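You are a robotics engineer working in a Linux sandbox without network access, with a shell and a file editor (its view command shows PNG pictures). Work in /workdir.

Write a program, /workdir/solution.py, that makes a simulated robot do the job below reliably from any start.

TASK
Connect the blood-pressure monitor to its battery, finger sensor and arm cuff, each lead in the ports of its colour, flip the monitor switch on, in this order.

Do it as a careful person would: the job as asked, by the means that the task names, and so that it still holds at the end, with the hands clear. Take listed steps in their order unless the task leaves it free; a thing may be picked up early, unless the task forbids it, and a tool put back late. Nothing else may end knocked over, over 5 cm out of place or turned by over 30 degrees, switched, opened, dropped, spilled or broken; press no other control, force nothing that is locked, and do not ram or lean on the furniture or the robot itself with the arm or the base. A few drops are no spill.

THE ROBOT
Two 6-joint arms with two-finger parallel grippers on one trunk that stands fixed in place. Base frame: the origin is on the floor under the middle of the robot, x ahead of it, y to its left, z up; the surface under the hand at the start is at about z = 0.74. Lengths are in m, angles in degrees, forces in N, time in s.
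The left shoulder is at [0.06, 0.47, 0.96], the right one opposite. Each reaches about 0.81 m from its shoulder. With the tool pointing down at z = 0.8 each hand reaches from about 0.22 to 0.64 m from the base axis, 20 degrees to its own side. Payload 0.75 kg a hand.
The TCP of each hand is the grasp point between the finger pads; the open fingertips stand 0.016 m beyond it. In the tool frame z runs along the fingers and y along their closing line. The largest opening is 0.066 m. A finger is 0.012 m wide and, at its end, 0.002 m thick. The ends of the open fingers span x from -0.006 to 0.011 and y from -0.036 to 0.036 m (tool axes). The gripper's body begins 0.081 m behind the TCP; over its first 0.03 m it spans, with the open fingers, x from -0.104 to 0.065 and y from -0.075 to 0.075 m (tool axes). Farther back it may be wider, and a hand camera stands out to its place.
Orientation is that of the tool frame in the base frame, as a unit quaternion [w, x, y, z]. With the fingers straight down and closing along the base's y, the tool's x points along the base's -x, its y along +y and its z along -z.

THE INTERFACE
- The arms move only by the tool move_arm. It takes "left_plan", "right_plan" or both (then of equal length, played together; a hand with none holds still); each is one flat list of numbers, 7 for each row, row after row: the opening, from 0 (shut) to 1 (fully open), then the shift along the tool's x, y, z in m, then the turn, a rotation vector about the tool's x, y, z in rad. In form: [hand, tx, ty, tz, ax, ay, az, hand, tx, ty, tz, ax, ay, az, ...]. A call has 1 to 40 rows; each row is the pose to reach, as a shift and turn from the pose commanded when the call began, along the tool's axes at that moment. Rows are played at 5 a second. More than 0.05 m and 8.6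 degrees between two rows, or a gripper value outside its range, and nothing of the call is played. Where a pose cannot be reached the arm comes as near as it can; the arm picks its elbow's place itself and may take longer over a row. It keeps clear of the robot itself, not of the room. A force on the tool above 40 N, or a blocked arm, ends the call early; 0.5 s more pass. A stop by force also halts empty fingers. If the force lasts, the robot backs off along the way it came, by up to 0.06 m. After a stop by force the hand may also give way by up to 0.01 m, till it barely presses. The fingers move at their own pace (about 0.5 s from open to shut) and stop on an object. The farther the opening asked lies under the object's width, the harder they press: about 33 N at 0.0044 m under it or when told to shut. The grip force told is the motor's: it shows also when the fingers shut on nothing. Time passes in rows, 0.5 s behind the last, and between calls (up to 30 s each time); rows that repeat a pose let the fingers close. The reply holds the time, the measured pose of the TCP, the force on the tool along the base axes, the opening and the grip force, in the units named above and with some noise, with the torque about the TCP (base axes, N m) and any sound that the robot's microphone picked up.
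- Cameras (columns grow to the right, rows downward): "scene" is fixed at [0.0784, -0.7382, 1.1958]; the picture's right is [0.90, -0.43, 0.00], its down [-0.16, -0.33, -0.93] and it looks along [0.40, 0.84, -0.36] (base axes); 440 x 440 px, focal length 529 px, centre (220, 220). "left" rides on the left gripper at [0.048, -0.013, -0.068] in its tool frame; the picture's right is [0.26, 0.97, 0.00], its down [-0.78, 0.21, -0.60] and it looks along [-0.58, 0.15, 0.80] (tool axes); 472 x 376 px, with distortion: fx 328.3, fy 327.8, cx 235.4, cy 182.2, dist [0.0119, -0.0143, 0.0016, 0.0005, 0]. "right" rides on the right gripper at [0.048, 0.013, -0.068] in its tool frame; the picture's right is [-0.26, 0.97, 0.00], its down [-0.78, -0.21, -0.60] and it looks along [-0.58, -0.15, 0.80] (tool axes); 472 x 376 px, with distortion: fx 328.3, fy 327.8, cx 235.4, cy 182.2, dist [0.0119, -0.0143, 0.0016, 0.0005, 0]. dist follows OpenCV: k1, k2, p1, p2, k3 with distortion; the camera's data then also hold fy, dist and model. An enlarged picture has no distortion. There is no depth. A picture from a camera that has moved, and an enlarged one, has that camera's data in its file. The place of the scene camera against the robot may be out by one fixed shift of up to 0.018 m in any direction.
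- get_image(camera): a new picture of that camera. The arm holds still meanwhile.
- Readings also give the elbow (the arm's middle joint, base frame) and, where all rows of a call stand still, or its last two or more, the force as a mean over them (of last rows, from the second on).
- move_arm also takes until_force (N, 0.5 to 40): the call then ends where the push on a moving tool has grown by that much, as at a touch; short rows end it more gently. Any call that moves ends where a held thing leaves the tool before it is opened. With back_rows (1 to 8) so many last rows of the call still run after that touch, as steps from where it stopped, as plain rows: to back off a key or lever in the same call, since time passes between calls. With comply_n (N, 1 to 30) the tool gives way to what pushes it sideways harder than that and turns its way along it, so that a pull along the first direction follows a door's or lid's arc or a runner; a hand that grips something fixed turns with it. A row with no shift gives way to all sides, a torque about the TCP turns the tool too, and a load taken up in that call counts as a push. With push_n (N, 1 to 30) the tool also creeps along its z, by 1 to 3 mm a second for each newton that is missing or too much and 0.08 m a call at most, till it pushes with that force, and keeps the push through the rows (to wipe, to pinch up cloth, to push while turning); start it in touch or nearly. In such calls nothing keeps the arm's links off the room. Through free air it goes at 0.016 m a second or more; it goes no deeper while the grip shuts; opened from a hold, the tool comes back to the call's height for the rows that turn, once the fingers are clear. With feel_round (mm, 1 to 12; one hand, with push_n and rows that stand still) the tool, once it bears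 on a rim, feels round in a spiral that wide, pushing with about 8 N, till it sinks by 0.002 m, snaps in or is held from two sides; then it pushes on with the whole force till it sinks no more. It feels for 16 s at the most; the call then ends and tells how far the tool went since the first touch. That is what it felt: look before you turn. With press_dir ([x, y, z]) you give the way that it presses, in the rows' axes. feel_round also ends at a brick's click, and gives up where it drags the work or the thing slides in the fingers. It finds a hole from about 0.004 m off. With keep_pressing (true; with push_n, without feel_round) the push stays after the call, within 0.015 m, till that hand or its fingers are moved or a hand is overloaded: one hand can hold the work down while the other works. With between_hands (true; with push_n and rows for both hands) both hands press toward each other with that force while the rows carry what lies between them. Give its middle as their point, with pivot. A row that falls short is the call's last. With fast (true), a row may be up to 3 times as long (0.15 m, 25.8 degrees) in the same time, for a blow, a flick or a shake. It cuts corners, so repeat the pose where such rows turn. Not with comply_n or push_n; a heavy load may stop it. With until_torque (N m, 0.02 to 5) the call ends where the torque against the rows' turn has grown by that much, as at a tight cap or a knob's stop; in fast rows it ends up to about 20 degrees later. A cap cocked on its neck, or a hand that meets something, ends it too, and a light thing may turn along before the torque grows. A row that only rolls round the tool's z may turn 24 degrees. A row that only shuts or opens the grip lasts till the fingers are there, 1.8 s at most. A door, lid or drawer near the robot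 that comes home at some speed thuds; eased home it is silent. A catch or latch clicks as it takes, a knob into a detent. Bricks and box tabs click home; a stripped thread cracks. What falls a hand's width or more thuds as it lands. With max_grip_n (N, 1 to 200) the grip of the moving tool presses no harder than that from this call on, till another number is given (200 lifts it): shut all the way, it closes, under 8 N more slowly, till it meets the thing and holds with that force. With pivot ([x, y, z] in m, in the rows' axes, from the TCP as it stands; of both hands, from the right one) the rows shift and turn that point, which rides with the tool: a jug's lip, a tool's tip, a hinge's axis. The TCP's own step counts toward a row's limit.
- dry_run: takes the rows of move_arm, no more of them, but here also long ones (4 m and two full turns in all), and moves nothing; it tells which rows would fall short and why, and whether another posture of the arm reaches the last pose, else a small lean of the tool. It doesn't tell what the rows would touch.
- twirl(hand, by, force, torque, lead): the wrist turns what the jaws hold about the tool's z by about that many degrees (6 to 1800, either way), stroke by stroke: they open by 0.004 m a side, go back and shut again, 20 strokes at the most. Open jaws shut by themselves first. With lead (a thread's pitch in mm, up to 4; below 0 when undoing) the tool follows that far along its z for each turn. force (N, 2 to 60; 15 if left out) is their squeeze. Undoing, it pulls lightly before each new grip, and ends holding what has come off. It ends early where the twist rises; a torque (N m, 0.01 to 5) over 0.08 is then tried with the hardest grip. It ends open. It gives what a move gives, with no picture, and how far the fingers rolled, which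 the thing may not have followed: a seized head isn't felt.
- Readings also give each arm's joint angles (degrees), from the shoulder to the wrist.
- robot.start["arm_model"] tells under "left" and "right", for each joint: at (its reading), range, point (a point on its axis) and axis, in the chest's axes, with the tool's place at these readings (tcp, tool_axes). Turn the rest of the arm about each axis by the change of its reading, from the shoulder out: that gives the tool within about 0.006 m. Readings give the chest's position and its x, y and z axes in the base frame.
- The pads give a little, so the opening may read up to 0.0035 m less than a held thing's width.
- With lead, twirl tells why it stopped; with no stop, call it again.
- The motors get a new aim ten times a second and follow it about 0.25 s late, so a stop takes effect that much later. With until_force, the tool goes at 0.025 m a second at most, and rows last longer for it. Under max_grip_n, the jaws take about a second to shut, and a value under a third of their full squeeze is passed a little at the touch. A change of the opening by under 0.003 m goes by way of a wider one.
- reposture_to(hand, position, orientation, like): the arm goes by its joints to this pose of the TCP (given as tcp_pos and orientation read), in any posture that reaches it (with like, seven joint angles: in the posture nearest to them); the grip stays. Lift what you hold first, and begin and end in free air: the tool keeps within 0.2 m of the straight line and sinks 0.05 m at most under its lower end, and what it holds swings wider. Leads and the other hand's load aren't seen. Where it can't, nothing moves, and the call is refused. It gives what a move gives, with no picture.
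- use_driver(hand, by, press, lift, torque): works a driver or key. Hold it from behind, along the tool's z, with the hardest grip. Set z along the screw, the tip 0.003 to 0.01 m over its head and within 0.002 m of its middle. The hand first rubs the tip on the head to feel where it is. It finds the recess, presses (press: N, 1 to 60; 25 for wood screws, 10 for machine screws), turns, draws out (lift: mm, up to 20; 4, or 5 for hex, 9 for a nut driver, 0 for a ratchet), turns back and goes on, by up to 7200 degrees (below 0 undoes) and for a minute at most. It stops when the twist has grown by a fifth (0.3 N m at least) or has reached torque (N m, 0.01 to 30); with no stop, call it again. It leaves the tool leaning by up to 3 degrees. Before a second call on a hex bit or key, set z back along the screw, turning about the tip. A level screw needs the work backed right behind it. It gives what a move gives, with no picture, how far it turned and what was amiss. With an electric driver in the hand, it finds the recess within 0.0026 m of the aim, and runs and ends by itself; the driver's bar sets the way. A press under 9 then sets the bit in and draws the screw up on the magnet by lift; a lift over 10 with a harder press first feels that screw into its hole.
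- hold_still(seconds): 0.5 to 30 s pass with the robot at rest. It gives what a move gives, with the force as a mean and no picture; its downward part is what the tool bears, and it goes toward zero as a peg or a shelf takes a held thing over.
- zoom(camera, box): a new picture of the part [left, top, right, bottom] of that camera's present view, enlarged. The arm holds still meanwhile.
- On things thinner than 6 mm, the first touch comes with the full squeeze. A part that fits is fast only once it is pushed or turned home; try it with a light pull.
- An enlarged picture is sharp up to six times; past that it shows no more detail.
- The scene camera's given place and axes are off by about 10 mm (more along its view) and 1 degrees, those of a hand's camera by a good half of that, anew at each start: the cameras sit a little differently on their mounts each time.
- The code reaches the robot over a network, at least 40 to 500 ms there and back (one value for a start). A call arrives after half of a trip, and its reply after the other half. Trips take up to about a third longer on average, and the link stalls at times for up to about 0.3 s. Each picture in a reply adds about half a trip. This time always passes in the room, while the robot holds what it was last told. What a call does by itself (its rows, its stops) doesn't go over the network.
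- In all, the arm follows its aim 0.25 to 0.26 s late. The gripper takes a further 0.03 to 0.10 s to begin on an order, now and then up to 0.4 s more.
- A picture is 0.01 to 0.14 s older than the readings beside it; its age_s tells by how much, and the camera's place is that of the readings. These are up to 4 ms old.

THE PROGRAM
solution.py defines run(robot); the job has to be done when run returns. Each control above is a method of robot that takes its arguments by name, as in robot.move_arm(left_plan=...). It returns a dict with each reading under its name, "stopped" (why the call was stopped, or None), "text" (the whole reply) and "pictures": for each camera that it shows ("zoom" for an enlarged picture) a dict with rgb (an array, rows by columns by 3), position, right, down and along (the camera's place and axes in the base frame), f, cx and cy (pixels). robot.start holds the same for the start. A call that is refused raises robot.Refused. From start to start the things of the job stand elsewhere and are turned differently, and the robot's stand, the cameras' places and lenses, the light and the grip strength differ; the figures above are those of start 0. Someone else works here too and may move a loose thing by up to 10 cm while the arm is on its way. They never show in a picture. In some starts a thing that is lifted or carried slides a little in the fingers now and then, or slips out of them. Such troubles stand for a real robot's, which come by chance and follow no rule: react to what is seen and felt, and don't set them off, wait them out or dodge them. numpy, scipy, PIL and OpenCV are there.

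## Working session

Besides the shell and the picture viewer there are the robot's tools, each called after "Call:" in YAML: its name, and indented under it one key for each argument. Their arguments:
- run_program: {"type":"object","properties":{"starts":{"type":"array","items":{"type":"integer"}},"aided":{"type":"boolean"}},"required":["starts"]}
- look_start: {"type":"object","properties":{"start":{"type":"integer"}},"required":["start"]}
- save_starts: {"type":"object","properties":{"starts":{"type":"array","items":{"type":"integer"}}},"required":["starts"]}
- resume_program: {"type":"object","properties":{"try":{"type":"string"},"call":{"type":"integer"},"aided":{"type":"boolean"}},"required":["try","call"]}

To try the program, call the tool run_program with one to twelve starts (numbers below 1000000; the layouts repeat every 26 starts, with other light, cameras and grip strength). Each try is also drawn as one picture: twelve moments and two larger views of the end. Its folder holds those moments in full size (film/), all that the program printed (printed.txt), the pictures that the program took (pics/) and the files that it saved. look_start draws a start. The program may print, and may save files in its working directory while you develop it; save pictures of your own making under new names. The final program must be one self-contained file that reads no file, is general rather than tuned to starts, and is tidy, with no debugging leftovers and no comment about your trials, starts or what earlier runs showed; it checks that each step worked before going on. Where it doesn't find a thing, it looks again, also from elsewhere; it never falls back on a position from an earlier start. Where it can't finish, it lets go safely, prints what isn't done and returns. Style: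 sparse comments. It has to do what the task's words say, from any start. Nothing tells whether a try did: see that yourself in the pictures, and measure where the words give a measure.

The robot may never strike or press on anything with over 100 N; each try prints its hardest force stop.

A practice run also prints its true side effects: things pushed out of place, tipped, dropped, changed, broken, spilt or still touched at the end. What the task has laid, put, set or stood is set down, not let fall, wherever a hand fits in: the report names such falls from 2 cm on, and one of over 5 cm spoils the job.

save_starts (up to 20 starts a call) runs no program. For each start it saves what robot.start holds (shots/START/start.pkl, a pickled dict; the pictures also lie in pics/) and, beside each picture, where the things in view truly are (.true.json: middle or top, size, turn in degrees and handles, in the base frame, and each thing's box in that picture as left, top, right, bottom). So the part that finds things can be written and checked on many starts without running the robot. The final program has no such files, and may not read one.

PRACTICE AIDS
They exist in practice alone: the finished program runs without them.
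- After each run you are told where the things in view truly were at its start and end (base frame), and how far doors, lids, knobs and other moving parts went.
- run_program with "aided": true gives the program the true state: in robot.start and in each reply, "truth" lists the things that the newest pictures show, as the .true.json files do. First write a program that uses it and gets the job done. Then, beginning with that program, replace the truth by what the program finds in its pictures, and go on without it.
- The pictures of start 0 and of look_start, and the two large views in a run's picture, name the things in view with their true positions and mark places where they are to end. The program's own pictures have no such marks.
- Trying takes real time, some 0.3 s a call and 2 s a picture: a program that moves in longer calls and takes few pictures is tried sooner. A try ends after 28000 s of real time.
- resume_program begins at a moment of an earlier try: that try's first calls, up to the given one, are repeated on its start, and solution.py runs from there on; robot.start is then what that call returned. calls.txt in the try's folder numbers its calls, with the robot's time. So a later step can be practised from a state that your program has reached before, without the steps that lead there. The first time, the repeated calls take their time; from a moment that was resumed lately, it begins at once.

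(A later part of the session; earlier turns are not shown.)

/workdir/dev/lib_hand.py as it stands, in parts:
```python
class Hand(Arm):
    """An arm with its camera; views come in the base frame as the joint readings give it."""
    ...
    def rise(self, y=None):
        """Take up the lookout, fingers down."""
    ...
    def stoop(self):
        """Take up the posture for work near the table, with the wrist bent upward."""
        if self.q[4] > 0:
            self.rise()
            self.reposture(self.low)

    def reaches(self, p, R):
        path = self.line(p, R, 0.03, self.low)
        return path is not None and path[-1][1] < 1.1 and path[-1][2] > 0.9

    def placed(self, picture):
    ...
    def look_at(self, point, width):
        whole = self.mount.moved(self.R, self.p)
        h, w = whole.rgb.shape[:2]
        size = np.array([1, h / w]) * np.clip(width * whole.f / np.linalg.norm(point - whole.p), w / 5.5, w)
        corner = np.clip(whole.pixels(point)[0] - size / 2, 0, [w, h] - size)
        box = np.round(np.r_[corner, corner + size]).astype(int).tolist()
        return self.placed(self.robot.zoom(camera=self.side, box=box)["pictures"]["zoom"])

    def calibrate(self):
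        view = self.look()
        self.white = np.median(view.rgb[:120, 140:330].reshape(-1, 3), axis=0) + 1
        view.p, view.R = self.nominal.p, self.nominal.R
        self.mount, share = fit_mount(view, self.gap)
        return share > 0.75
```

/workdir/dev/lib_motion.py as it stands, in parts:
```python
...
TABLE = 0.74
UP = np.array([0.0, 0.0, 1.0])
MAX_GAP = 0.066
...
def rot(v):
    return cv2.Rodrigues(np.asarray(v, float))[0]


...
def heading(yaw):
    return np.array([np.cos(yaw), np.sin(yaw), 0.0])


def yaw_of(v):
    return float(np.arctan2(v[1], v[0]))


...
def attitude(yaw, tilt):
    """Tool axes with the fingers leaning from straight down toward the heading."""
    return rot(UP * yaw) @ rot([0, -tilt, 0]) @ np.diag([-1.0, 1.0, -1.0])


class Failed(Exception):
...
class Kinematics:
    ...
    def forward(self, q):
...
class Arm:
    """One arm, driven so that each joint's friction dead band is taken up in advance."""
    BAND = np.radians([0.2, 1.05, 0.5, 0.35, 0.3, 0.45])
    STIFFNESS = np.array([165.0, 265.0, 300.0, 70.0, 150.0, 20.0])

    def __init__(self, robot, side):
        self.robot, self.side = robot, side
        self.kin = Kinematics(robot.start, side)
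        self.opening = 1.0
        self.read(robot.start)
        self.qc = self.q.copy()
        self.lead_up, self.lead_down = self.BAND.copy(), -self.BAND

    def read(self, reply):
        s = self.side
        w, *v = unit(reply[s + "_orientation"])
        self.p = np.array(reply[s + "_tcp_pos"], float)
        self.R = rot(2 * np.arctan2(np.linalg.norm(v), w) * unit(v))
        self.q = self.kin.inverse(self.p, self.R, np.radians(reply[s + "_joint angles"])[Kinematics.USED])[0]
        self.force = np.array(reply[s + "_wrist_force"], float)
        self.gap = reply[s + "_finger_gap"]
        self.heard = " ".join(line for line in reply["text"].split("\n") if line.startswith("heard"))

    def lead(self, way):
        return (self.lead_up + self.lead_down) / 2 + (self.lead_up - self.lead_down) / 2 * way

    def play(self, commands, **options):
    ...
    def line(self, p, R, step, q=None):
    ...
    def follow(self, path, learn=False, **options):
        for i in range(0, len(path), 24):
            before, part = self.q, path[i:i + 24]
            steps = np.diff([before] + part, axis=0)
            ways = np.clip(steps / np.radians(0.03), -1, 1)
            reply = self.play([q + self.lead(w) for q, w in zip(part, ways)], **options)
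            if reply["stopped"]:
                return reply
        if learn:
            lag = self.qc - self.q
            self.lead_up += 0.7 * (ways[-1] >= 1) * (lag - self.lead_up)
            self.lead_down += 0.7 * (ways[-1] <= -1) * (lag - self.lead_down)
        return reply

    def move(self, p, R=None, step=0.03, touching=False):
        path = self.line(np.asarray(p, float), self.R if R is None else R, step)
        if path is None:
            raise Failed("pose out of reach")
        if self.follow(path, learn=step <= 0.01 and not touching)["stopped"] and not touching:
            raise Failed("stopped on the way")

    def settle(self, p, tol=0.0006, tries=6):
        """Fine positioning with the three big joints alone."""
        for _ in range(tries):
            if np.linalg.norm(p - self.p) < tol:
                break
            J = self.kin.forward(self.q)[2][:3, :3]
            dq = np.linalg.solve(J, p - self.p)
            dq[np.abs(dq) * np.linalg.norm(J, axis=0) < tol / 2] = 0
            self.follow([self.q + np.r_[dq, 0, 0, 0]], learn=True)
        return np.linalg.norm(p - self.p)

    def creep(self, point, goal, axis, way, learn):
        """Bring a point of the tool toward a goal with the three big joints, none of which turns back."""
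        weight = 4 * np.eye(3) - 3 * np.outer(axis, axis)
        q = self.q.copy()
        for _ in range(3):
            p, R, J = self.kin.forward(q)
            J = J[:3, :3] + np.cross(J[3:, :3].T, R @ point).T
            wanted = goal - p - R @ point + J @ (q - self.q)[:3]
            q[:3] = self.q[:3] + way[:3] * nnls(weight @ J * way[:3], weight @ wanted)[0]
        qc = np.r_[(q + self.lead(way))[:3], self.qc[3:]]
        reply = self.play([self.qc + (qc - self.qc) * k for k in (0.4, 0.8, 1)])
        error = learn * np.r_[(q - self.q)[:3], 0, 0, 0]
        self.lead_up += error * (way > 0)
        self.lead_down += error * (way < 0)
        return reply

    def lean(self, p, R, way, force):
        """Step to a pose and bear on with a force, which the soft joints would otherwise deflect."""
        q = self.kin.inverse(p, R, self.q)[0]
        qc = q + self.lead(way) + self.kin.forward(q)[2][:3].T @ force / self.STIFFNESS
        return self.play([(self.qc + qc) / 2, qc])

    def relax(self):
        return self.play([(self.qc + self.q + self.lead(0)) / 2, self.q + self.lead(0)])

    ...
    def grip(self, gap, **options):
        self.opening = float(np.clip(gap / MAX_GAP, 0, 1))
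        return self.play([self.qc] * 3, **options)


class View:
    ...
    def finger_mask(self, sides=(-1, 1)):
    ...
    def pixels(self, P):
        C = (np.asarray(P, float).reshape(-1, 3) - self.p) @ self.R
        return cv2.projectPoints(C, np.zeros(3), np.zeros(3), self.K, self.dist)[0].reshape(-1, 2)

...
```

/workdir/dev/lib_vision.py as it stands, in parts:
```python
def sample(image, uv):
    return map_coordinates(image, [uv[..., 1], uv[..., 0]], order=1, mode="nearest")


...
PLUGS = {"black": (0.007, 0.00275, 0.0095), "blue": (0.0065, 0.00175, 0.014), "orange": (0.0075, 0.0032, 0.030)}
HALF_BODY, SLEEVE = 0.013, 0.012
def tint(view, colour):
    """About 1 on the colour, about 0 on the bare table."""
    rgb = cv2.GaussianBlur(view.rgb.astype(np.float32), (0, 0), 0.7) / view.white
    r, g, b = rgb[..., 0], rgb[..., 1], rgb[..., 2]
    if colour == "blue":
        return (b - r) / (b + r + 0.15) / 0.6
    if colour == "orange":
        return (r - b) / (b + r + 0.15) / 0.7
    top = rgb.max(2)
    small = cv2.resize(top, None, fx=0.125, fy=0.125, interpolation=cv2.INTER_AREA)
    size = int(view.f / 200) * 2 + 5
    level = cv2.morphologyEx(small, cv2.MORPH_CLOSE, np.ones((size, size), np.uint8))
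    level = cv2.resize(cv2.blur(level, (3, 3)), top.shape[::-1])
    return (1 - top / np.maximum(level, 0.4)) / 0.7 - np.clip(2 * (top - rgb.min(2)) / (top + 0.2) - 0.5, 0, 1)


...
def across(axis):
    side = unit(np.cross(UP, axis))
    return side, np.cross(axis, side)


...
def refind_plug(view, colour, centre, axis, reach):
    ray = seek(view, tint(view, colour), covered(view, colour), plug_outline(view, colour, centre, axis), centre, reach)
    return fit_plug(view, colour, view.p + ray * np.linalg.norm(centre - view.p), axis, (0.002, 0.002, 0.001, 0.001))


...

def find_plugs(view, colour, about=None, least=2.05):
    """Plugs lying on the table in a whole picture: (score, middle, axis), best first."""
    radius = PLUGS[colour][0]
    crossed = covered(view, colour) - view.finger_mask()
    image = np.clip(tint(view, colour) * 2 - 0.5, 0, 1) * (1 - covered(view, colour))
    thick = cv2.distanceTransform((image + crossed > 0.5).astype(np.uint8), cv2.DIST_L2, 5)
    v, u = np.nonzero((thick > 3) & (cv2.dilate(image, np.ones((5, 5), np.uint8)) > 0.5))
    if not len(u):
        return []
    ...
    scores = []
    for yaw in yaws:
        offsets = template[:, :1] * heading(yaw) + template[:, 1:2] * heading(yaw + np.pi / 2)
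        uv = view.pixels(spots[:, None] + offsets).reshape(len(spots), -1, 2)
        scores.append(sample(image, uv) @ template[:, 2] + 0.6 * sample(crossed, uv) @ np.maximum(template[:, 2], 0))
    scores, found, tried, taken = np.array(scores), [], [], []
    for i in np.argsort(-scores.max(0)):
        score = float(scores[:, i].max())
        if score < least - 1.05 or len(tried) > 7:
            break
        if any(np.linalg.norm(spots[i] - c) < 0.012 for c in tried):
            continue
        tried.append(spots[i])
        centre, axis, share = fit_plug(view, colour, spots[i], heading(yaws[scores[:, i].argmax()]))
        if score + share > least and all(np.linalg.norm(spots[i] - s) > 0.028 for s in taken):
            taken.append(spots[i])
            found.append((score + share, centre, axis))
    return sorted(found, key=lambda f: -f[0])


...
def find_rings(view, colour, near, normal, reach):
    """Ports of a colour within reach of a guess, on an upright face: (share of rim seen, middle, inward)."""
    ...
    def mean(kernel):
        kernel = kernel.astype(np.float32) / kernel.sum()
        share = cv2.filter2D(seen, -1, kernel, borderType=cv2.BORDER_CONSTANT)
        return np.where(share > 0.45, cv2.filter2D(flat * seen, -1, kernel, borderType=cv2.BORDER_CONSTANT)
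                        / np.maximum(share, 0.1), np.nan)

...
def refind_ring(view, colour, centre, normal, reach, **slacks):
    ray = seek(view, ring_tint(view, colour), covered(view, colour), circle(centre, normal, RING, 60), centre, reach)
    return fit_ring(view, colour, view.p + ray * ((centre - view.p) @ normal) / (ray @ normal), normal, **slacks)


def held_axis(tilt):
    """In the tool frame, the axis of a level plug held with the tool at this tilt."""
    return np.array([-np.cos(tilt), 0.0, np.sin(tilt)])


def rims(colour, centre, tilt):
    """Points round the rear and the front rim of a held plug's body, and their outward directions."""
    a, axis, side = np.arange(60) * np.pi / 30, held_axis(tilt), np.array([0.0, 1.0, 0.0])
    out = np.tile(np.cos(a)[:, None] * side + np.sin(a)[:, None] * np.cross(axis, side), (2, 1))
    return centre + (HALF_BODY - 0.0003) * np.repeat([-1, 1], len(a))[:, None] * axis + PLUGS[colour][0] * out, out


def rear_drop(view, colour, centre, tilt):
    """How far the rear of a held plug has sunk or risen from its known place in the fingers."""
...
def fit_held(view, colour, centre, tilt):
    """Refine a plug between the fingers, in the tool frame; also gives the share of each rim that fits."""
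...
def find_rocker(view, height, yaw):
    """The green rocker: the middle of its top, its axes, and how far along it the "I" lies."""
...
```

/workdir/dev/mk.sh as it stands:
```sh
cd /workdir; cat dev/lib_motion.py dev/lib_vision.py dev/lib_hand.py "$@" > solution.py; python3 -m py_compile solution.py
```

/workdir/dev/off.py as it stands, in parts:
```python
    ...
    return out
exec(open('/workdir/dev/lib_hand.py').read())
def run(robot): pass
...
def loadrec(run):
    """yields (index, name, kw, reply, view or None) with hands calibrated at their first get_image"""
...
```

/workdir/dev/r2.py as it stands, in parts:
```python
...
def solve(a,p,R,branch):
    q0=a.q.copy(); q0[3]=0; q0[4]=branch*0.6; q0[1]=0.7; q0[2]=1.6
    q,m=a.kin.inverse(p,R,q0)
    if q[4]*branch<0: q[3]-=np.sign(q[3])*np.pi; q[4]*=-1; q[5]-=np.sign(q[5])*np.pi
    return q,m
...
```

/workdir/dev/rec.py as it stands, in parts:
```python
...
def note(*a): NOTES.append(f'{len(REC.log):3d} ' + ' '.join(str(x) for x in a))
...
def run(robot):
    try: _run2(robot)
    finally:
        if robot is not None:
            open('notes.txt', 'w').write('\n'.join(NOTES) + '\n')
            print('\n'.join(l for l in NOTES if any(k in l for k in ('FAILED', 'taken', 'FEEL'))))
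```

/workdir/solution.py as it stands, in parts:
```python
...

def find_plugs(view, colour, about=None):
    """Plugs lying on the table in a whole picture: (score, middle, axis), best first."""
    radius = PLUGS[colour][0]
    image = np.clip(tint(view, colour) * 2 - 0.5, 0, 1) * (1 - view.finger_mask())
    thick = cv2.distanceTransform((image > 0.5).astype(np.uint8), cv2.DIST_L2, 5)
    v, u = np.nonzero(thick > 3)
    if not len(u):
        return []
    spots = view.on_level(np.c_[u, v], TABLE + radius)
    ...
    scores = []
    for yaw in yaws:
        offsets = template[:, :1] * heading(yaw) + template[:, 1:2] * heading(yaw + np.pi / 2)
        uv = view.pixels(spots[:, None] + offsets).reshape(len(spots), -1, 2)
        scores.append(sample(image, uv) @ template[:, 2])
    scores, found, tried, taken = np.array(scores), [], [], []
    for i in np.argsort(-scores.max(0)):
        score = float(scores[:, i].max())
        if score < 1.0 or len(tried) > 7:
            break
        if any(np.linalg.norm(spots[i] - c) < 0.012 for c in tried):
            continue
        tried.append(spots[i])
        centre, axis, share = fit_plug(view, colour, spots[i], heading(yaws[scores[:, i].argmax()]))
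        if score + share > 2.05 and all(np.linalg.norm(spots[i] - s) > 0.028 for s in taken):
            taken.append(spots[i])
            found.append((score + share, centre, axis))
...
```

View /workdir/dev/m.png

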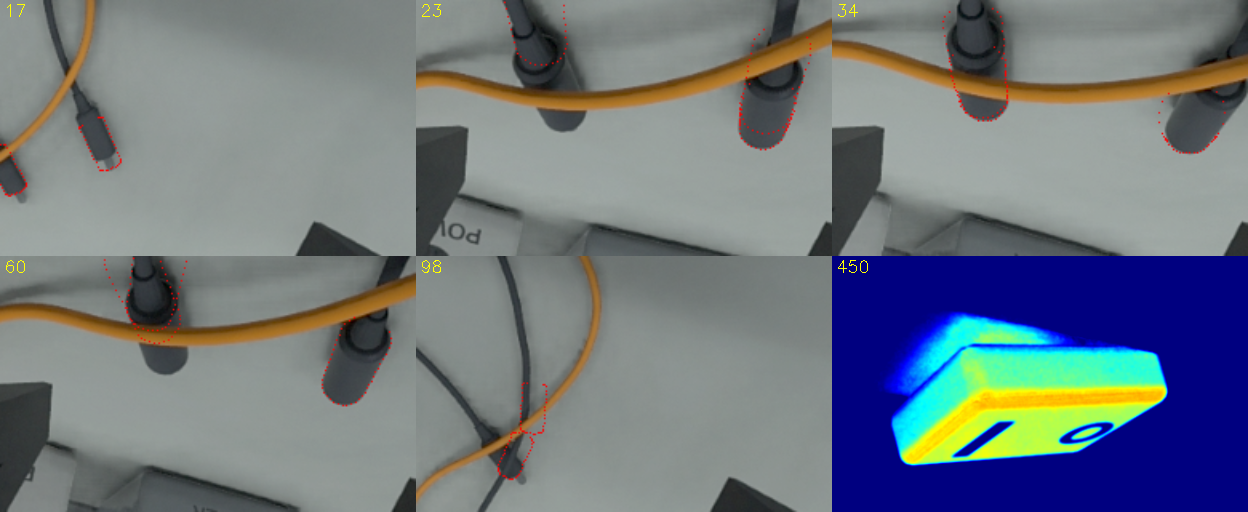

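```bash
cd /workdir/dev; python3 - <<'E'
s=open('lib_vision.py').read()
s=s.replace("def find_plugs(view, colour, about=None, least=2.05):","def find_plugs(view, colour, about=None):").replace("score + share > least and","score + share > 2.05 and abs(centre[2] - TABLE) < 0.03 and").replace("if score < least - 1.05 or","if score < 1.0 or")
s=s.replace('''    rgb = cv2.GaussianBlur(view.rgb.astype(np.float32), (0, 0), 0.7) / view.white
    green = (rgb[..., 1] - rgb[..., [0, 2]].max(2)) / (rgb[..., 1] + 0.1)
    green = green > max(0.2, 0.62 * np.median(np.r_[green[green > 0.2], 0]))
    outlines, tree = cv2.findContours(green.astype(np.uint8), cv2.RETR_CCOMP, cv2.CHAIN_APPROX_NONE)
''','''    rgb = cv2.GaussianBlur(view.rgb.astype(np.float32), (0, 0), 0.7) / view.white
    green = (rgb[..., 1] - rgb[..., [0, 2]].max(2)) / (rgb[..., 1] + 0.1)
    fits = (fit_rocker(view, green > least, height, yaw) for least in (0.2, 0.24, 0.28, 0.16))
    return next((f for f in fits if f), None)


def fit_rocker(view, green, height, yaw):
    outlines, tree = cv2.findContours(green.astype(np.uint8), cv2.RETR_CCOMP, cv2.CHAIN_APPROX_NONE)
''')
open('lib_vision.py','w').write(s)

s=open('lib_motion.py').read()
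s=s.replace('''    STIFFNESS =''','''    SAG = np.radians([0.0, -1.5, -0.15, 0.0, 0.0, 0.0])
    STIFFNESS =''')
s=s.replace('''        self.read(robot.start)
        self.qc = self.q.copy()
        self.lead_up, self.lead_down = self.BAND.copy(), -self.BAND
''','''        self.heard = ""
        self.read(robot.start)
        self.lead_up, self.lead_down = self.SAG + self.BAND, self.SAG - self.BAND
        self.qc = self.q + self.lead(0)
''')
s=s.replace('''        self.heard = " ".join(line for''','''        self.heard += " ".join(line for''')
s=s.replace('''            self.qc = self.q.copy()
        return reply''','''            self.qc = self.q + self.lead(0)
        return reply''')
s=s.replace("        if learn:\n","        if learn and not self.bearing():\n")
s=s.replace('''    def move(self, p''','''    def bearing(self):
        return self.force[2] > 13

    def move(self, p''')
a,b=s.index("    def creep("),s.index("    def lean(")
s=s[:a]+'''    def onward(self, q, point, shift, axis, way):
        """Turns of the three big joints, none against its way, that best shift a point of the tool."""
        weight = 4 * np.eye(3) - 3 * np.outer(axis, axis)
        _, R, J = self.kin.forward(q)
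        J = J[:3, :3] + np.cross(J[3:, :3].T, R @ point).T
        return np.r_[way[:3] * nnls(weight @ J * way[:3], weight @ shift)[0], 0, 0, 0]

    def engage(self, point, goal, axis, way):
        """Bring a point of the tool toward a goal, leaving each big joint taken up in its way."""
        shift = goal - self.p - self.R @ point
        q = self.q + self.onward(self.q + self.onward(self.q, point, shift, axis, way) / 2, point, shift, axis, way)
        qc = np.r_[(q + self.lead(way))[:3], self.qc[3:]]
        self.play([self.qc + (qc - self.qc) * k for k in (0.4, 0.8, 1)])
        error = 0.8 * np.r_[(q - self.q)[:3], 0, 0, 0]
        self.lead_up += error * (way > 0)
        self.lead_down += error * (way < 0)

    def creep(self, point, shift, axis, way):
        """A small further step with joints that are already taken up."""
        return self.play([self.qc + self.onward(self.q, point, shift, axis, way)])

'''+s[b:]
s=s.replace('''            if np.linalg.norm(p - self.p) < tol:
                break''','''            if self.bearing():
                p = np.r_[p[:2], max(p[2], self.p[2] + 0.0005)]
            if np.linalg.norm(p - self.p) < tol:
                break''').replace("        return np.linalg.norm(p - self.p)\n","").replace("def settle(self, p, tol=0.0006, tries=6):","def settle(self, p, tol=0.001, tries=2):")
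open('lib_motion.py','w').write(s)

s=open('lib_hand.py').read()
s=s.replace('''    def reaches(self, p, R):
        path = self.line(p, R, 0.03, self.low)
        return path is not None and path[-1][1] < 1.1 and path[-1][2] > 0.9
''','''    def ease(self, p, R):
        """How far the elbow stays bent at a low pose, in radians; 0 where it is out of reach."""
        path = self.line(p, R, 0.03, self.low)
        return path[-1][2] if path and path[-1][1] < 1.15 else 0.0
''')
open('lib_hand.py','w').write(s)
E
cat > main.py <<'E'


TILT = np.radians(45)
LEADS = {"black": "battery", "blue": "finger sensor", "orange": "arm cuff"}
LOOKOUTS = (0.26, 0.08, -0.08, -0.26)
PORT_HEIGHT = TABLE + 0.045
EASY = 0.85


class PortLost(Failed):
    pass


def facing(axis, tilt=TILT, roll=0.0):
    """Tool axes for a plug that points along the axis."""
    return rot(axis * roll) @ rot(UP * yaw_of(axis)) @ rot([0, -np.arcsin(axis[2]), 0]) @ attitude(0, tilt)


def level(axis):
    return heading(yaw_of(axis))


def grasp_point(colour, centre, axis):
    return centre - 0.0045 * axis + (0.0185 - PLUGS[colour][0]) * across(axis)[1]


def ease_at(hand, centre, axis, roll=0.0):
    return hand.ease(centre - 0.0045 * axis + 0.011 * UP, facing(axis, roll=roll))


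class Port:
    def __init__(self, colour, centre):
        self.colour, self.centre, self.axis, self.taken = colour, centre, heading(0), False

    def roll(self, hand):
        """Rolling the hand about the plug, toward its shoulder, spares a stretched arm."""
        return -0.26 * hand.sign * (ease_at(hand, self.centre - 0.012 * self.axis, self.axis) < 1.15)

    def ease(self, hand):
        return ease_at(hand, self.centre - 0.012 * self.axis, self.axis, self.roll(hand))

    def measure(self, hand, taken):
        """Close looks with the open hand, till the whole ring shows straight ahead."""
        centre, axis, asides = self.centre, level(self.axis), [0.045, -0.045]
        for back in (0.105, 0.085, 0.085, 0.085, 0.085):
            hand.move(centre - back * axis + 0.06 * UP, facing(axis))
            found = [f for f in find_rings(hand.look(), self.colour, centre, axis, 0.07)
                     if all(abs(f[1][1] - p.centre[1]) > 0.05 for p in taken)]
            if not found and not asides:
                break
            if not found:
                centre = self.centre + asides.pop() * across(axis)[0]
                continue
            _, guess, inward = max(found, key=lambda f: f[0] - 3 * np.linalg.norm(f[1] - centre))
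            place, inward, share = refind_ring(hand.look_at(guess, 0.06), self.colour, guess, level(inward), 0.003,
                                               spans=(0.004, 0.003, 0.002, 0.001))
            note('port', place * 1e3, inward * 57.3, round(share, 2))  #D
            if share < 0.6 or inward[0] < 0.75 or abs(inward[2]) > 0.17:
                centre = np.array([centre[0], guess[1], centre[2]])
            elif share > 0.8 and np.linalg.norm(place - centre) < 0.03 and inward @ axis > np.cos(0.15):
                self.centre, self.axis = place, inward
                return
            else:
                centre, axis = place, level(inward)
        raise PortLost("port not seen")

    def track(self, view, reach, depth_slack=0.00002):
        centre, _, share = refind_ring(view, self.colour, self.centre, self.axis, reach, spans=(0.002, 0.001, 0.001),
                                       turn_slack=0.002, depth_slack=depth_slack)
        note('track', (centre - self.centre) * 1e3, round(share, 2))  #D
        seen = share > 0.14 and abs((centre - self.centre) @ self.axis) < 0.015
        if seen:
            self.centre = centre
        return seen


class Plug:
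    """A plug in a hand; its middle and tilt are in the tool frame."""

    def __init__(self, hand, colour, centre, axis):
        self.hand, self.colour = hand, colour
        self.radius, _, self.pin = PLUGS[colour]
        self.centre, axis = hand.R.T @ (centre - hand.p) * [1, 0, 1], hand.R.T @ axis
        self.tilt = np.arctan2(axis[2], -axis[0])
        self.trail = [(hand.p, hand.R)]

    def tip(self):
        return self.centre + (HALF_BODY + self.pin) * held_axis(self.tilt)

    def held(self):
        return self.hand.gap > 2 * self.radius - 0.004

    def look(self, refit_over=np.inf):
        """A picture past the plug, after making sure that it still sits as it was gripped."""
        hand = self.hand
        if not self.held() or hand.gap > 2 * self.radius + 0.0005:
            raise Failed("plug not gripped cleanly")
        view = hand.look_at(hand.p + hand.R @ self.centre + 0.003 * UP, 0.06)
        drop = rear_drop(view, self.colour, self.centre, self.tilt)
        note('drop', round(drop * 1e3, 1), round(hand.gap * 1e3, 1))  #D
        if abs(drop) > 0.0022:
            raise Failed("plug slid in the fingers")
        if abs(drop) >= refit_over:
            centre, tilt, shares = fit_held(view, self.colour, self.centre, self.tilt)
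            note('held', centre * 1e3, round(np.degrees(tilt), 1), (shares * 100).astype(int))  #D
            if min(shares) > 0.4:
                self.centre, self.tilt = centre, tilt
        p, R, _ = view.hand
        view.load = p + rims(self.colour, self.centre, self.tilt)[0] @ R.T
        return view

    def offset(self, port):
        """How deep the pin's tip is in the port, and how far it is off its axis."""
        off = self.hand.p + self.hand.R @ self.tip() - port.centre
        return off @ port.axis, off - (off @ port.axis) * port.axis

    def carry(self, p, R=None):
        self.hand.move(p, R, step=0.015)
        self.trail.append((self.hand.p, self.hand.R))

    def line_up(self, port):
        """Stand off the port with the wrist already set for the entry; gives each joint's way in."""
        hand, R = self.hand, facing(port.axis, self.tilt, port.roll(self.hand))
        path = hand.line(port.centre + 0.003 * port.axis - R @ self.tip(), R, 0.02)
        if path is None:
            raise Failed("port out of reach")
        q = path[-1]
        way = np.sign(np.linalg.solve(hand.kin.forward(q)[2], np.r_[port.axis, 0, 0, 0]))
        for _ in range(4):
            p, R, J = hand.kin.forward(q)
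            q[:3] += np.linalg.solve(J[:3, :3], port.centre - 0.05 * port.axis - p - R @ self.tip())
        hand.move(*hand.kin.forward(q)[:2], step=0.01)
        return way

    def approach(self, port, way):
        if not port.track(self.look(refit_over=0.0012), 0.016, 0.003):
            raise PortLost("port lost from sight")
        for back, reach in ((0.034, 0.01), (0.02, 0.005)):
            self.hand.engage(self.tip(), port.centre - back * port.axis, port.axis, way)
            seen = port.track(self.look(), reach, 0.002 if back > 0.03 else 0.00002)
            note('aim', round(self.offset(port)[0] * 1e3, 1), self.offset(port)[1] * 1e3)  #D
        if not seen:
            raise PortLost("port lost from sight")

    def feed(self, port, way):
        """Steer the pin into the hole in small steps, till it is in or bears on something."""
        hand, looks, behind = self.hand, [-0.0015, -0.0045, -0.01], 0.0
        for _ in range(32):
            if looks and self.offset(port)[0] > looks[-1]:
                looks.pop()
                port.track(self.look(), 0.003)
            depth, aside = self.offset(port)
            note('  feed', round(depth * 1e3, 1), aside * 1e3, round(behind * 1e3, 1), hand.force)  #D
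            if depth > 0.0045 or behind > 0.002:
                return depth > -0.004
            if depth > -0.002 and np.linalg.norm(aside) > 0.003:
                return False
            step = np.clip(-0.2 * depth, 0.0008, 0.003)
            hand.creep(self.tip(), step * port.axis - 0.6 * aside, port.axis, way)
            behind = max(0.85 * behind + min(step + depth - self.offset(port)[0], 0.001), 0)
        return False

    def feel(self, port):
        """Feel round for a hole that the pin has just missed."""
        hand, depth = self.hand, self.offset(port)[0]
        if depth > 0.0045:
            return False
        hand.relax()
        r = hand.play([hand.qc] * 3, push_n=6, feel_round=3, press_dir=held_axis(self.tilt).tolist())
        note('  FEEL', round(self.offset(port)[0] * 1e3, 1), self.offset(port)[1] * 1e3, hand.heard, r['stopped'][28:70])  #D
        return self.offset(port)[0] > depth + 0.0015

    def seat(self, port, way):
        """Press along the pin's axis, harder wherever it stalls, till it snaps home."""
        hand, R = self.hand, self.hand.R
        depth, step, force = self.offset(port)[0], 0.002, 2.0
        for _ in range(40):
            if "snap" in hand.heard or force > (22 if depth > 0.0045 else 8) or depth > self.pin + 0.008:
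                break
            reply = hand.lean(hand.p + step * port.axis, R, way, force * port.axis)
            gain, depth = self.offset(port)[0] - depth, self.offset(port)[0]
            note('  push', round(force), round(depth * 1e3, 1), self.offset(port)[1] * 1e3, hand.force, hand.heard, 'STOP' if reply['stopped'] else '')  #D
            force += 3 * (gain < 0.001)
            step = np.clip(gain + 0.0005, 0.001, 0.003)
        return "snap" in hand.heard

    def insert(self, port):
        hand = self.hand
        for attempt in range(3):
            way = self.line_up(port)
            hand.heard = ""
            try:
                self.approach(port, way)
                port.taken = self.feed(port, way) and (self.seat(port, way)
                                                       or attempt > 0 and self.feel(port) and self.seat(port, way))
            finally:
                hand.relax()
                if not port.taken:
                    note('MISS', self.colour)  #D
                    hand.move(hand.p - max(self.offset(port)[0] + 0.03, 0.005) * port.axis, step=0.004, touching=True)
            if port.taken:
                return
        raise Failed("plug would not go home")

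    def put_back(self):
        if self.held():
            for p, R in self.trail[:0:-1]:
                self.hand.move(p, R, step=0.015, touching=True)
            self.set_down(*self.trail[0])

    def set_down(self, p, R):
        self.hand.move(p + 0.008 * UP, R, step=0.008, touching=True)
        self.hand.move(p - 0.001 * UP, R, step=0.004, touching=True)
        self.hand.relax()


def let_go(hand):
    hand.grip(0.028)
    hand.move(hand.p - 0.025 * level(hand.R[:, 2]) + 0.045 * UP, step=0.012, touching=True)


def sight(hand, colour, centre, axis, side):
    """Find a plug again from close by; side tells which of two is meant: 1 the left one, -1 the right one."""
    aim, asides = centre, [0.05, -0.05]
    for _ in range(5):
        hand.move(aim - 0.078 * axis + 0.062 * UP, facing(axis))
        found = [f[1:] for f in find_plugs(hand.look(), colour, yaw_of(axis)) if np.linalg.norm(f[1] - centre) < 0.14][:2]
        note('plugs', *[((f[0] * 1e3).astype(int).tolist(), int(np.degrees(yaw_of(f[1])))) for f in found])  #D
        if found:
            place, way = max(found, key=lambda f: side * f[0][1] if side else -np.linalg.norm(f[0] - centre))
            if np.linalg.norm((place - aim)[:2]) < (0.03 if len(found) > abs(side) else 0.018):
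                return refind_plug(hand.look_at(place, 0.06), colour, place, way, 0.004)
            aim, axis = np.r_[place[:2], centre[2]], level(way)
        elif asides:
            aim = centre + asides.pop() * across(axis)[0]
    raise Failed("plug not seen")


def pick(hand, colour, centre, axis, side):
    hand.opening = 1.0
    centre, axis, share = sight(hand, colour, centre, axis, side)
    for k in range(5):
        note('plug', hand.R.T @ (centre - hand.p) * 1e3, hand.R.T @ axis * 57.3, round(share, 2), hand.force)  #D
        if share < 0.35:
            raise Failed("plug not clear")
        goal = grasp_point(colour, centre, axis)
        if k == 4 or k > 1 and np.linalg.norm(goal - hand.p) < 0.002:
            break
        hand.opening = (0.03 if k else 0.042) / MAX_GAP
        if k == 0:
            hand.move(goal + 0.02 * UP - 0.01 * axis, facing(level(axis)), 0.01)
        elif k == 1:
            hand.move(goal + 0.004 * UP, facing(axis), 0.005, touching=True)
        if k:
            hand.settle(goal)
            if hand.bearing():
                hand.relax()
        centre, axis, share = refind_plug(hand.look_at(centre, 0.065), colour, centre, axis, 0.007 if k else 0.014)
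    plug = Plug(hand, colour, centre, axis)
    note('lying', plug.centre * 1e3, round(np.degrees(plug.tilt), 1))  #D
    if hand.grip(0)["stopped"]:
        hand.grip(0)
    return plug


def footprint(centre, axis, behind, ahead, half_width):
    a, b = np.meshgrid(np.arange(-behind, ahead, 0.003), np.arange(-half_width, half_width, 0.003))
    return centre + a.reshape(-1, 1) * axis + b.reshape(-1, 1) * across(axis)[0]


class Job:
    def __init__(self, robot):
        self.hands = [Hand(robot, "left"), Hand(robot, "right")]
        self.ports = {colour: [] for colour in LEADS}
        self.near = dict.fromkeys(LEADS, 0.0)

    def lookout(self, y):
        hand, other = self.hands if y > 0 else self.hands[::-1]
        other.rise()
        hand.rise(y - 0.04 * hand.sign)
        return hand.look()

    def clear_hands(self):
        for hand in self.hands:
            hand.rise()

    def take(self, hand):
        self.hands[hand.sign > 0].rise()
        hand.stoop()

    def prepare(self):
        self.clear_hands()
        for hand in self.hands:
            for y in (0.24, 0.18, 0.12):
                hand.rise(y * hand.sign)
                if hand.calibrate():
                    break
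        self.survey(LEADS)

    def survey(self, colours):
        views = [self.lookout(y) for y in LOOKOUTS]
        for colour in colours:
            rings = [f for y, view in zip(LOOKOUTS, views)
                     for f in find_rings(view, colour, np.array([0.52, y, PORT_HEIGHT]), heading(0), 0.13)]
            note(colour, *[(float(round(f[0], 2)), (f[1] * 1e3).astype(int).tolist()) for f in rings])  #D
            ports = self.taken(colour)
            for _, centre, _ in sorted(rings, key=lambda f: -f[0]):
                if all(abs(centre[1] - p.centre[1]) > 0.065 for p in ports):
                    ports.append(Port(colour, centre))
            self.ports[colour] = sorted(ports[:2], key=lambda p: -p.centre[1])
            plugs = max((self.lying(view, colour) for view in views), key=len)
            if plugs:
                self.near[colour] = np.mean([c[1] for c, _ in plugs])

    def taken(self, colour):
        return [p for p in self.ports[colour] if p.taken]

    def monitor_ports(self):
        """The ports of the three colours that stand closest together."""
        if not all(self.ports.values()):
            raise PortLost("port not found")
        return min(itertools.product(*self.ports.values()), key=lambda t: np.ptp([p.centre[1] for p in t]))

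    def lying(self, view, colour):
        found = find_plugs(view, colour)[:2 - len(self.taken(colour))]
        return sorted(((np.r_[c[:2], TABLE + 0.007], level(a)) for _, c, a in found), key=lambda f: -f[0][1])

    def loose_plugs(self, colour):
        """A view of the lead's loose plugs, and their places from left to right."""
        best, places = (None, []), [self.near[colour] + d for d in (0, 0.05, -0.05)] + list(LOOKOUTS)
        for k, y in enumerate(np.clip(places, -0.3, 0.3)):
            view = self.lookout(y)
            found = self.lying(view, colour)
            note('loose', colour, round(y, 2), *[((c * 1e3).astype(int).tolist(), int(np.degrees(yaw_of(a)))) for c, a in found])  #D
            if len(found) > len(best[1]):
                best = view, found
            if len(best[1]) + len(self.taken(colour)) == 2 or best[1] and k == 2:
                break
        if not best[1]:
            raise Failed("plug not found")
        self.near[colour] = np.mean([c[1] for c, _ in best[1]])
        return best

    def free_spot(self, view, colour, centre, aim, hands):
        """A clear place near the aim, and a heading, at which all these hands can grip a plug."""
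        clutter = np.any([tint(view, c) > 0.5 for c in LEADS if c != colour], axis=0) * (1 - view.finger_mask())
        others = [c for _, c, _ in find_plugs(view, colour) if np.linalg.norm((c - centre)[:2]) > 0.02]
        spots = []
        for dx, dy, yaw in itertools.product(np.arange(-0.04, 0.041, 0.02), np.arange(-0.02, 0.021, 0.01), (0.35, 0.55, 0.1)):
            spot, axis = np.array([aim[0] + dx, aim[1] + dy, centre[2]]), heading(yaw)
            crowd = sum(max(0.055 - abs((spot - c) @ across(axis)[0]), 0) for c in others if abs(c[0] - spot[0]) < 0.07)
            cost = 0.3 * abs(dx) + abs(dy) + 0.02 * abs(yaw - 0.35) + 2 * crowd
            spots.append((cost + 0.3 * sample(clutter, view.pixels(footprint(spot, axis, 0.03, 0.03, 0.022))).mean(), spot, axis))
        for _, spot, axis in sorted(spots, key=lambda s: s[0]):
            if all(ease_at(hand, spot, axis) > EASY + 0.1 for hand in hands):
                return spot, axis
        raise Failed("no place for the plug")

    def move_plug(self, view, colour, centre, axis, side, aim, wanted):
        """Lay a plug near the aim, where the wanted hand can get at it."""
        hand = max(self.hands, key=lambda h: min(ease_at(h, centre, axis), ease_at(h, np.r_[aim, centre[2]], heading(0.35))))
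        spot, way = self.free_spot(view, colour, centre, aim, {hand, wanted})
        note('move', hand.side, spot * 1e3, round(np.degrees(yaw_of(way))))  #D
        self.take(hand)
        plug = pick(hand, colour, centre, axis, side)
        try:
            goal, R = hand.p + spot - centre, facing(way, plug.tilt)
            plug.carry(hand.p + 0.025 * UP)
            plug.carry(goal + 0.025 * UP, R)
            plug.set_down(goal, R)
        except Failed:
            plug.put_back()
            raise
        finally:
            let_go(hand)
        self.near[colour] = spot[1]

    def stow(self, regardless=False):
        """Lay the cuff lead's plugs before their monitor port, where the other leads will not hang over them."""
        for _ in range(5):
            try:
                view, plugs = self.loose_plugs("orange")
                port = self.monitor_ports()[2]
                rings = find_rings(view, "orange", port.centre, heading(0), 0.08)
                y = (rings[0][1] if rings else port.centre)[1]
                note('stow', round(y, 3))  #D
                if len(plugs) == 2 and (regardless or plugs[0][0][1] < y + 0.015):
                    self.move_plug(view, "orange", *plugs[0], 1, (0.39, y + 0.035), self.hands[0])
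                    regardless = False
                elif plugs[-1][0][1] < y - 0.045 or ease_at(self.hands[1], *plugs[-1]) < EASY + 0.1:
                    self.move_plug(view, "orange", *plugs[-1], -1, (0.40, y - 0.022), self.hands[1])
                else:
                    return
            except Failed as error:
                note('FAILED stow', error)  #D
                continue

    def connect_end(self, colour):
        ports = [p for p in self.ports[colour] if not p.taken]
        view, plugs = self.loose_plugs(colour)
        crossing = (tint(view, "orange") > 0.5).astype(float)
        if colour != "orange" and any(sample(crossing, view.pixels(footprint(*p, 0.022, 0.013, 0.01))).mean() > 0.05 for p in plugs):
            note('CROSSED')  #D
            self.stow(regardless=True)
            view, plugs = self.loose_plugs(colour)
        side, (centre, axis) = 0, plugs[0]
        port = min(ports, key=lambda p: np.linalg.norm(p.centre - centre))
        if len(plugs) == 2:
            # First the end that need not pass the other plug, else the one with the shorter way.
            k = min((0, 1), key=lambda k: np.linalg.norm(ports[k].centre - plugs[k][0])
                    + ((ports[k].centre[1] - plugs[1 - k][0][1]) * (1 - 2 * k) < 0))
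            side, port, (centre, axis) = 1 - 2 * k, ports[k], plugs[k]
            self.near[colour] = plugs[1 - k][0][1]
        hand = max(self.hands, key=lambda h: min(port.ease(h), ease_at(h, centre, axis)) + 0.01 * port.ease(h))
        if port.ease(hand) < EASY - 0.2 or ease_at(hand, centre, axis) < EASY:
            hand = max(self.hands, key=port.ease)
            if ease_at(hand, centre, axis) < EASY:
                return self.move_plug(view, colour, centre, axis, side, (0.39, 0.04), hand)
        self.take(hand)
        port.measure(hand, self.taken(colour))
        plug = pick(hand, colour, centre, axis, side)
        try:
            plug.carry(hand.p + 0.033 * UP)
            plug.look(refit_over=0)
            if abs(hand.p[1] - port.centre[1]) > 0.07:
                lane = min(hand.p[0], *(p.centre[0] - 0.115 for ports in self.ports.values() for p in ports))
                height = hand.p[2] + 0.028 * (colour == "orange")
                plug.carry([lane, hand.p[1], height])
                plug.carry([lane, port.centre[1], height], facing(level(port.axis)))
            plug.insert(port)
        except Failed:
            plug.put_back()
            raise
        finally:
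            let_go(hand)

    def connect(self, colour):
        for _ in range(9):
            note('==', colour)  #D
            try:
                if len(self.ports[colour]) < 2:
                    raise PortLost("port not found")
                self.connect_end(colour)
            except Failed as error:
                note('FAILED', colour, error)  #D
                if isinstance(error, PortLost):
                    self.survey([colour])
            if len(self.taken(colour)) == 2:
                return
        raise Failed(f"the {colour} lead would not go in")

    def find_switch(self):
        ports = self.monitor_ports()
        axis = level(sum(p.axis for p in ports))
        guess = np.mean([p.centre for p in ports], axis=0) + 0.04 * axis + 0.13 * UP
        self.clear_hands()
        hand = self.hands[int(guess[1] < 0.14)]
        for aside in (-0.06, 0.0, -0.12, 0.06):
            target = guess + aside * across(axis)[0]
            way = level(target - hand.kin.points[0])
            hand.move(target - 0.12 * way + 0.10 * UP, attitude(yaw_of(way), 0.55))
            found = find_rocker(hand.look(), guess[2], yaw_of(axis))
            if found:
                return hand, found[0], found[1]
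        raise Failed("switch not found")

    def flip_switch(self):
        hand, top, R = self.find_switch()
        way = level(top - hand.kin.points[0])
        pose, finger = attitude(yaw_of(way), TILT), np.array([0.0087, 0, 0.0154])

        def observe():
            found = find_rocker(hand.look_at(top, 0.075), top[2], yaw_of(R[:, 0]))
            note('rocker', found and (found[0] * 1e3, found[1][2] * 57.3, found[2]))  #D
            return found if found and found[2] else None

        def stand_over():
            for back, up in ((0.035, 0.06), (0.045, 0.08), (0.025, 0.05)):
                hand.move(top - back * way + up * UP, pose, 0.01)
                if found := observe():
                    return found
            raise Failed("switch not clear")

        top, R, mark = stand_over()
        if R[2, 1] * mark < 0:
            return True
        hand.grip(0)
        try:
            spot = top + np.sign(mark) * 0.0105 * R[:, 1]
            hand.move(spot + 0.022 * UP - pose @ finger, pose, 0.008)
            top, R, _ = observe() or (top, R, mark)
            spot, hand.heard = top + np.sign(mark) * 0.0105 * R[:, 1], ""
            for down in np.arange(-0.009, 0.016, 0.003):
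                hand.move(spot - down * UP - pose @ finger, pose, 0.004, touching=True)
                note('  press', round(down, 3), (hand.p + hand.R @ finger - spot) * 1e3, hand.force, hand.heard)  #D
                if "click" in hand.heard or hand.force[2] > 22:
                    break
        finally:
            hand.move(hand.p + 0.03 * UP, pose, 0.012, touching=True)
            hand.grip(MAX_GAP)
        top, R, mark = stand_over()
        return R[2, 1] * mark < 0

    def switch_on(self):
        for _ in range(4):
            try:
                if self.flip_switch():
                    return
            except Failed as error:
                note('FAILED switch', error)  #D
                continue
        raise Failed("the switch is not seen to be on")


def run(robot):
    job = Job(robot)
    left = [f"{colour} lead to the {device}" for colour, device in LEADS.items()] + ["monitor switch"]
    try:
        job.prepare()
        for colour in LEADS:
            if colour == "blue":
                job.stow()
            job.connect(colour)
            left.pop(0)
        job.switch_on()
        left.pop(0)
        note('taken ALL')  #D
    except (Failed, robot.Refused) as error:
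        print(f"Not done: {', '.join(left)} ({error})")
    job.clear_hands()
E
sed -i "s/('FAILED', 'taken', 'FEEL')/('FAILED', 'taken', 'FEEL', 'MISS', 'CROSSED')/" rec.py
cat > o3.py <<'E'
from off import *
for run,I in(('014_start8',(448,450)),('014_start0',(523,525,529,534))):
    Z={i:v for i,n,kw,r,v in loadrec(run) if v}
    for i in I: f=find_rocker(Z[i],0.915,0); print(i,f and (f[0]*1e3,f[1][2]*57.3,f[2]))
E
python3 o3.py; sh mk.sh dev/main.py dev/rec.py; python3 -m pyflakes ../solution.py 2>&1 | head
```

```text
448 (array([577.34, -12.61, 909.19]), array([-1.19, -6.8 , 56.88]), None)
450 (array([576.65, -14.69, 915.22]), array([-1.9 , -6.46, 56.9 ]), None)
523 (array([578.87,  -4.11, 916.15]), array([ 1.08, -6.79, 56.89]), None)
525 (array([574.25, -13.95, 921.5 ]), array([ 2.14, -8.92, 56.56]), np.float64(-0.006862935205391682))
529 (array([573.94, -14.3 , 921.73]), array([ 1.83, -8.22, 56.68]), np.float64(-0.0060484813104815655))
534 (array([574.4 , -15.86, 921.81]), array([ 0.45, 10.49, 56.33]), np.float64(-0.010103069081385998))
python3.13: No module named pyflakes
```

```bash
cd /workdir; ls; ls dev; wc -l dev/*.py solution.py
```

```text
__pycache__
dev
pics
runs
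shots
solution.py
start0
a1.py
a2.py
a3.py
a4.py
a5.py
base.py
e1.py
h1.py
h2.py
hook.sh
j1.py
k1.py
k2.py
k3.py
lastpics.py
lay.py
lib_hand.py
lib_motion.py
lib_vision.py
m.png
m0.png
m4.png
m8.png
mA.png
main.py
main_v2.py
mk.sh
mont.py
o1.py
o2.py
o3.py
off.py
p1.py
r1.py
r2.py
r3.py
rec.py
replay.py
s1.py
summ.py
t1.py
t2.py
t3.py
t4.py
t5.py
tr.py
tx.py
util.py
v1.py
x1.py
    12 dev/a1.py
    15 dev/a2.py
    15 dev/a3.py
    70 dev/a4.py
    16 dev/a5.py
    80 dev/base.py
     7 dev/e1.py
    12 dev/h1.py
     9 dev/h2.py
    10 dev/j1.py
     8 dev/k1.py
    27 dev/k2.py
    17 dev/k3.py
     5 dev/lastpics.py
    17 dev/lay.py
    61 dev/lib_hand.py
   264 dev/lib_motion.py
   408 dev/lib_vision.py
   530 dev/main.py
   404 dev/main_v2.py
    13 dev/mont.py
    11 dev/o1.py
    28 dev/o2.py
     4 dev/o3.py
    50 dev/off.py
     8 dev/p1.py
    19 dev/r1.py
    34 dev/r2.py
    14 dev/r3.py
    62 dev/rec.py
    10 dev/replay.py
    15 dev/s1.py
    16 dev/summ.py
    30 dev/t1.py
    50 dev/t2.py
    60 dev/t3.py
    60 dev/t4.py
    46 dev/t5.py
    10 dev/tr.py
    10 dev/tx.py
    26 dev/util.py
     3 dev/v1.py
    22 dev/x1.py
  1325 solution.py
  3913 total
```

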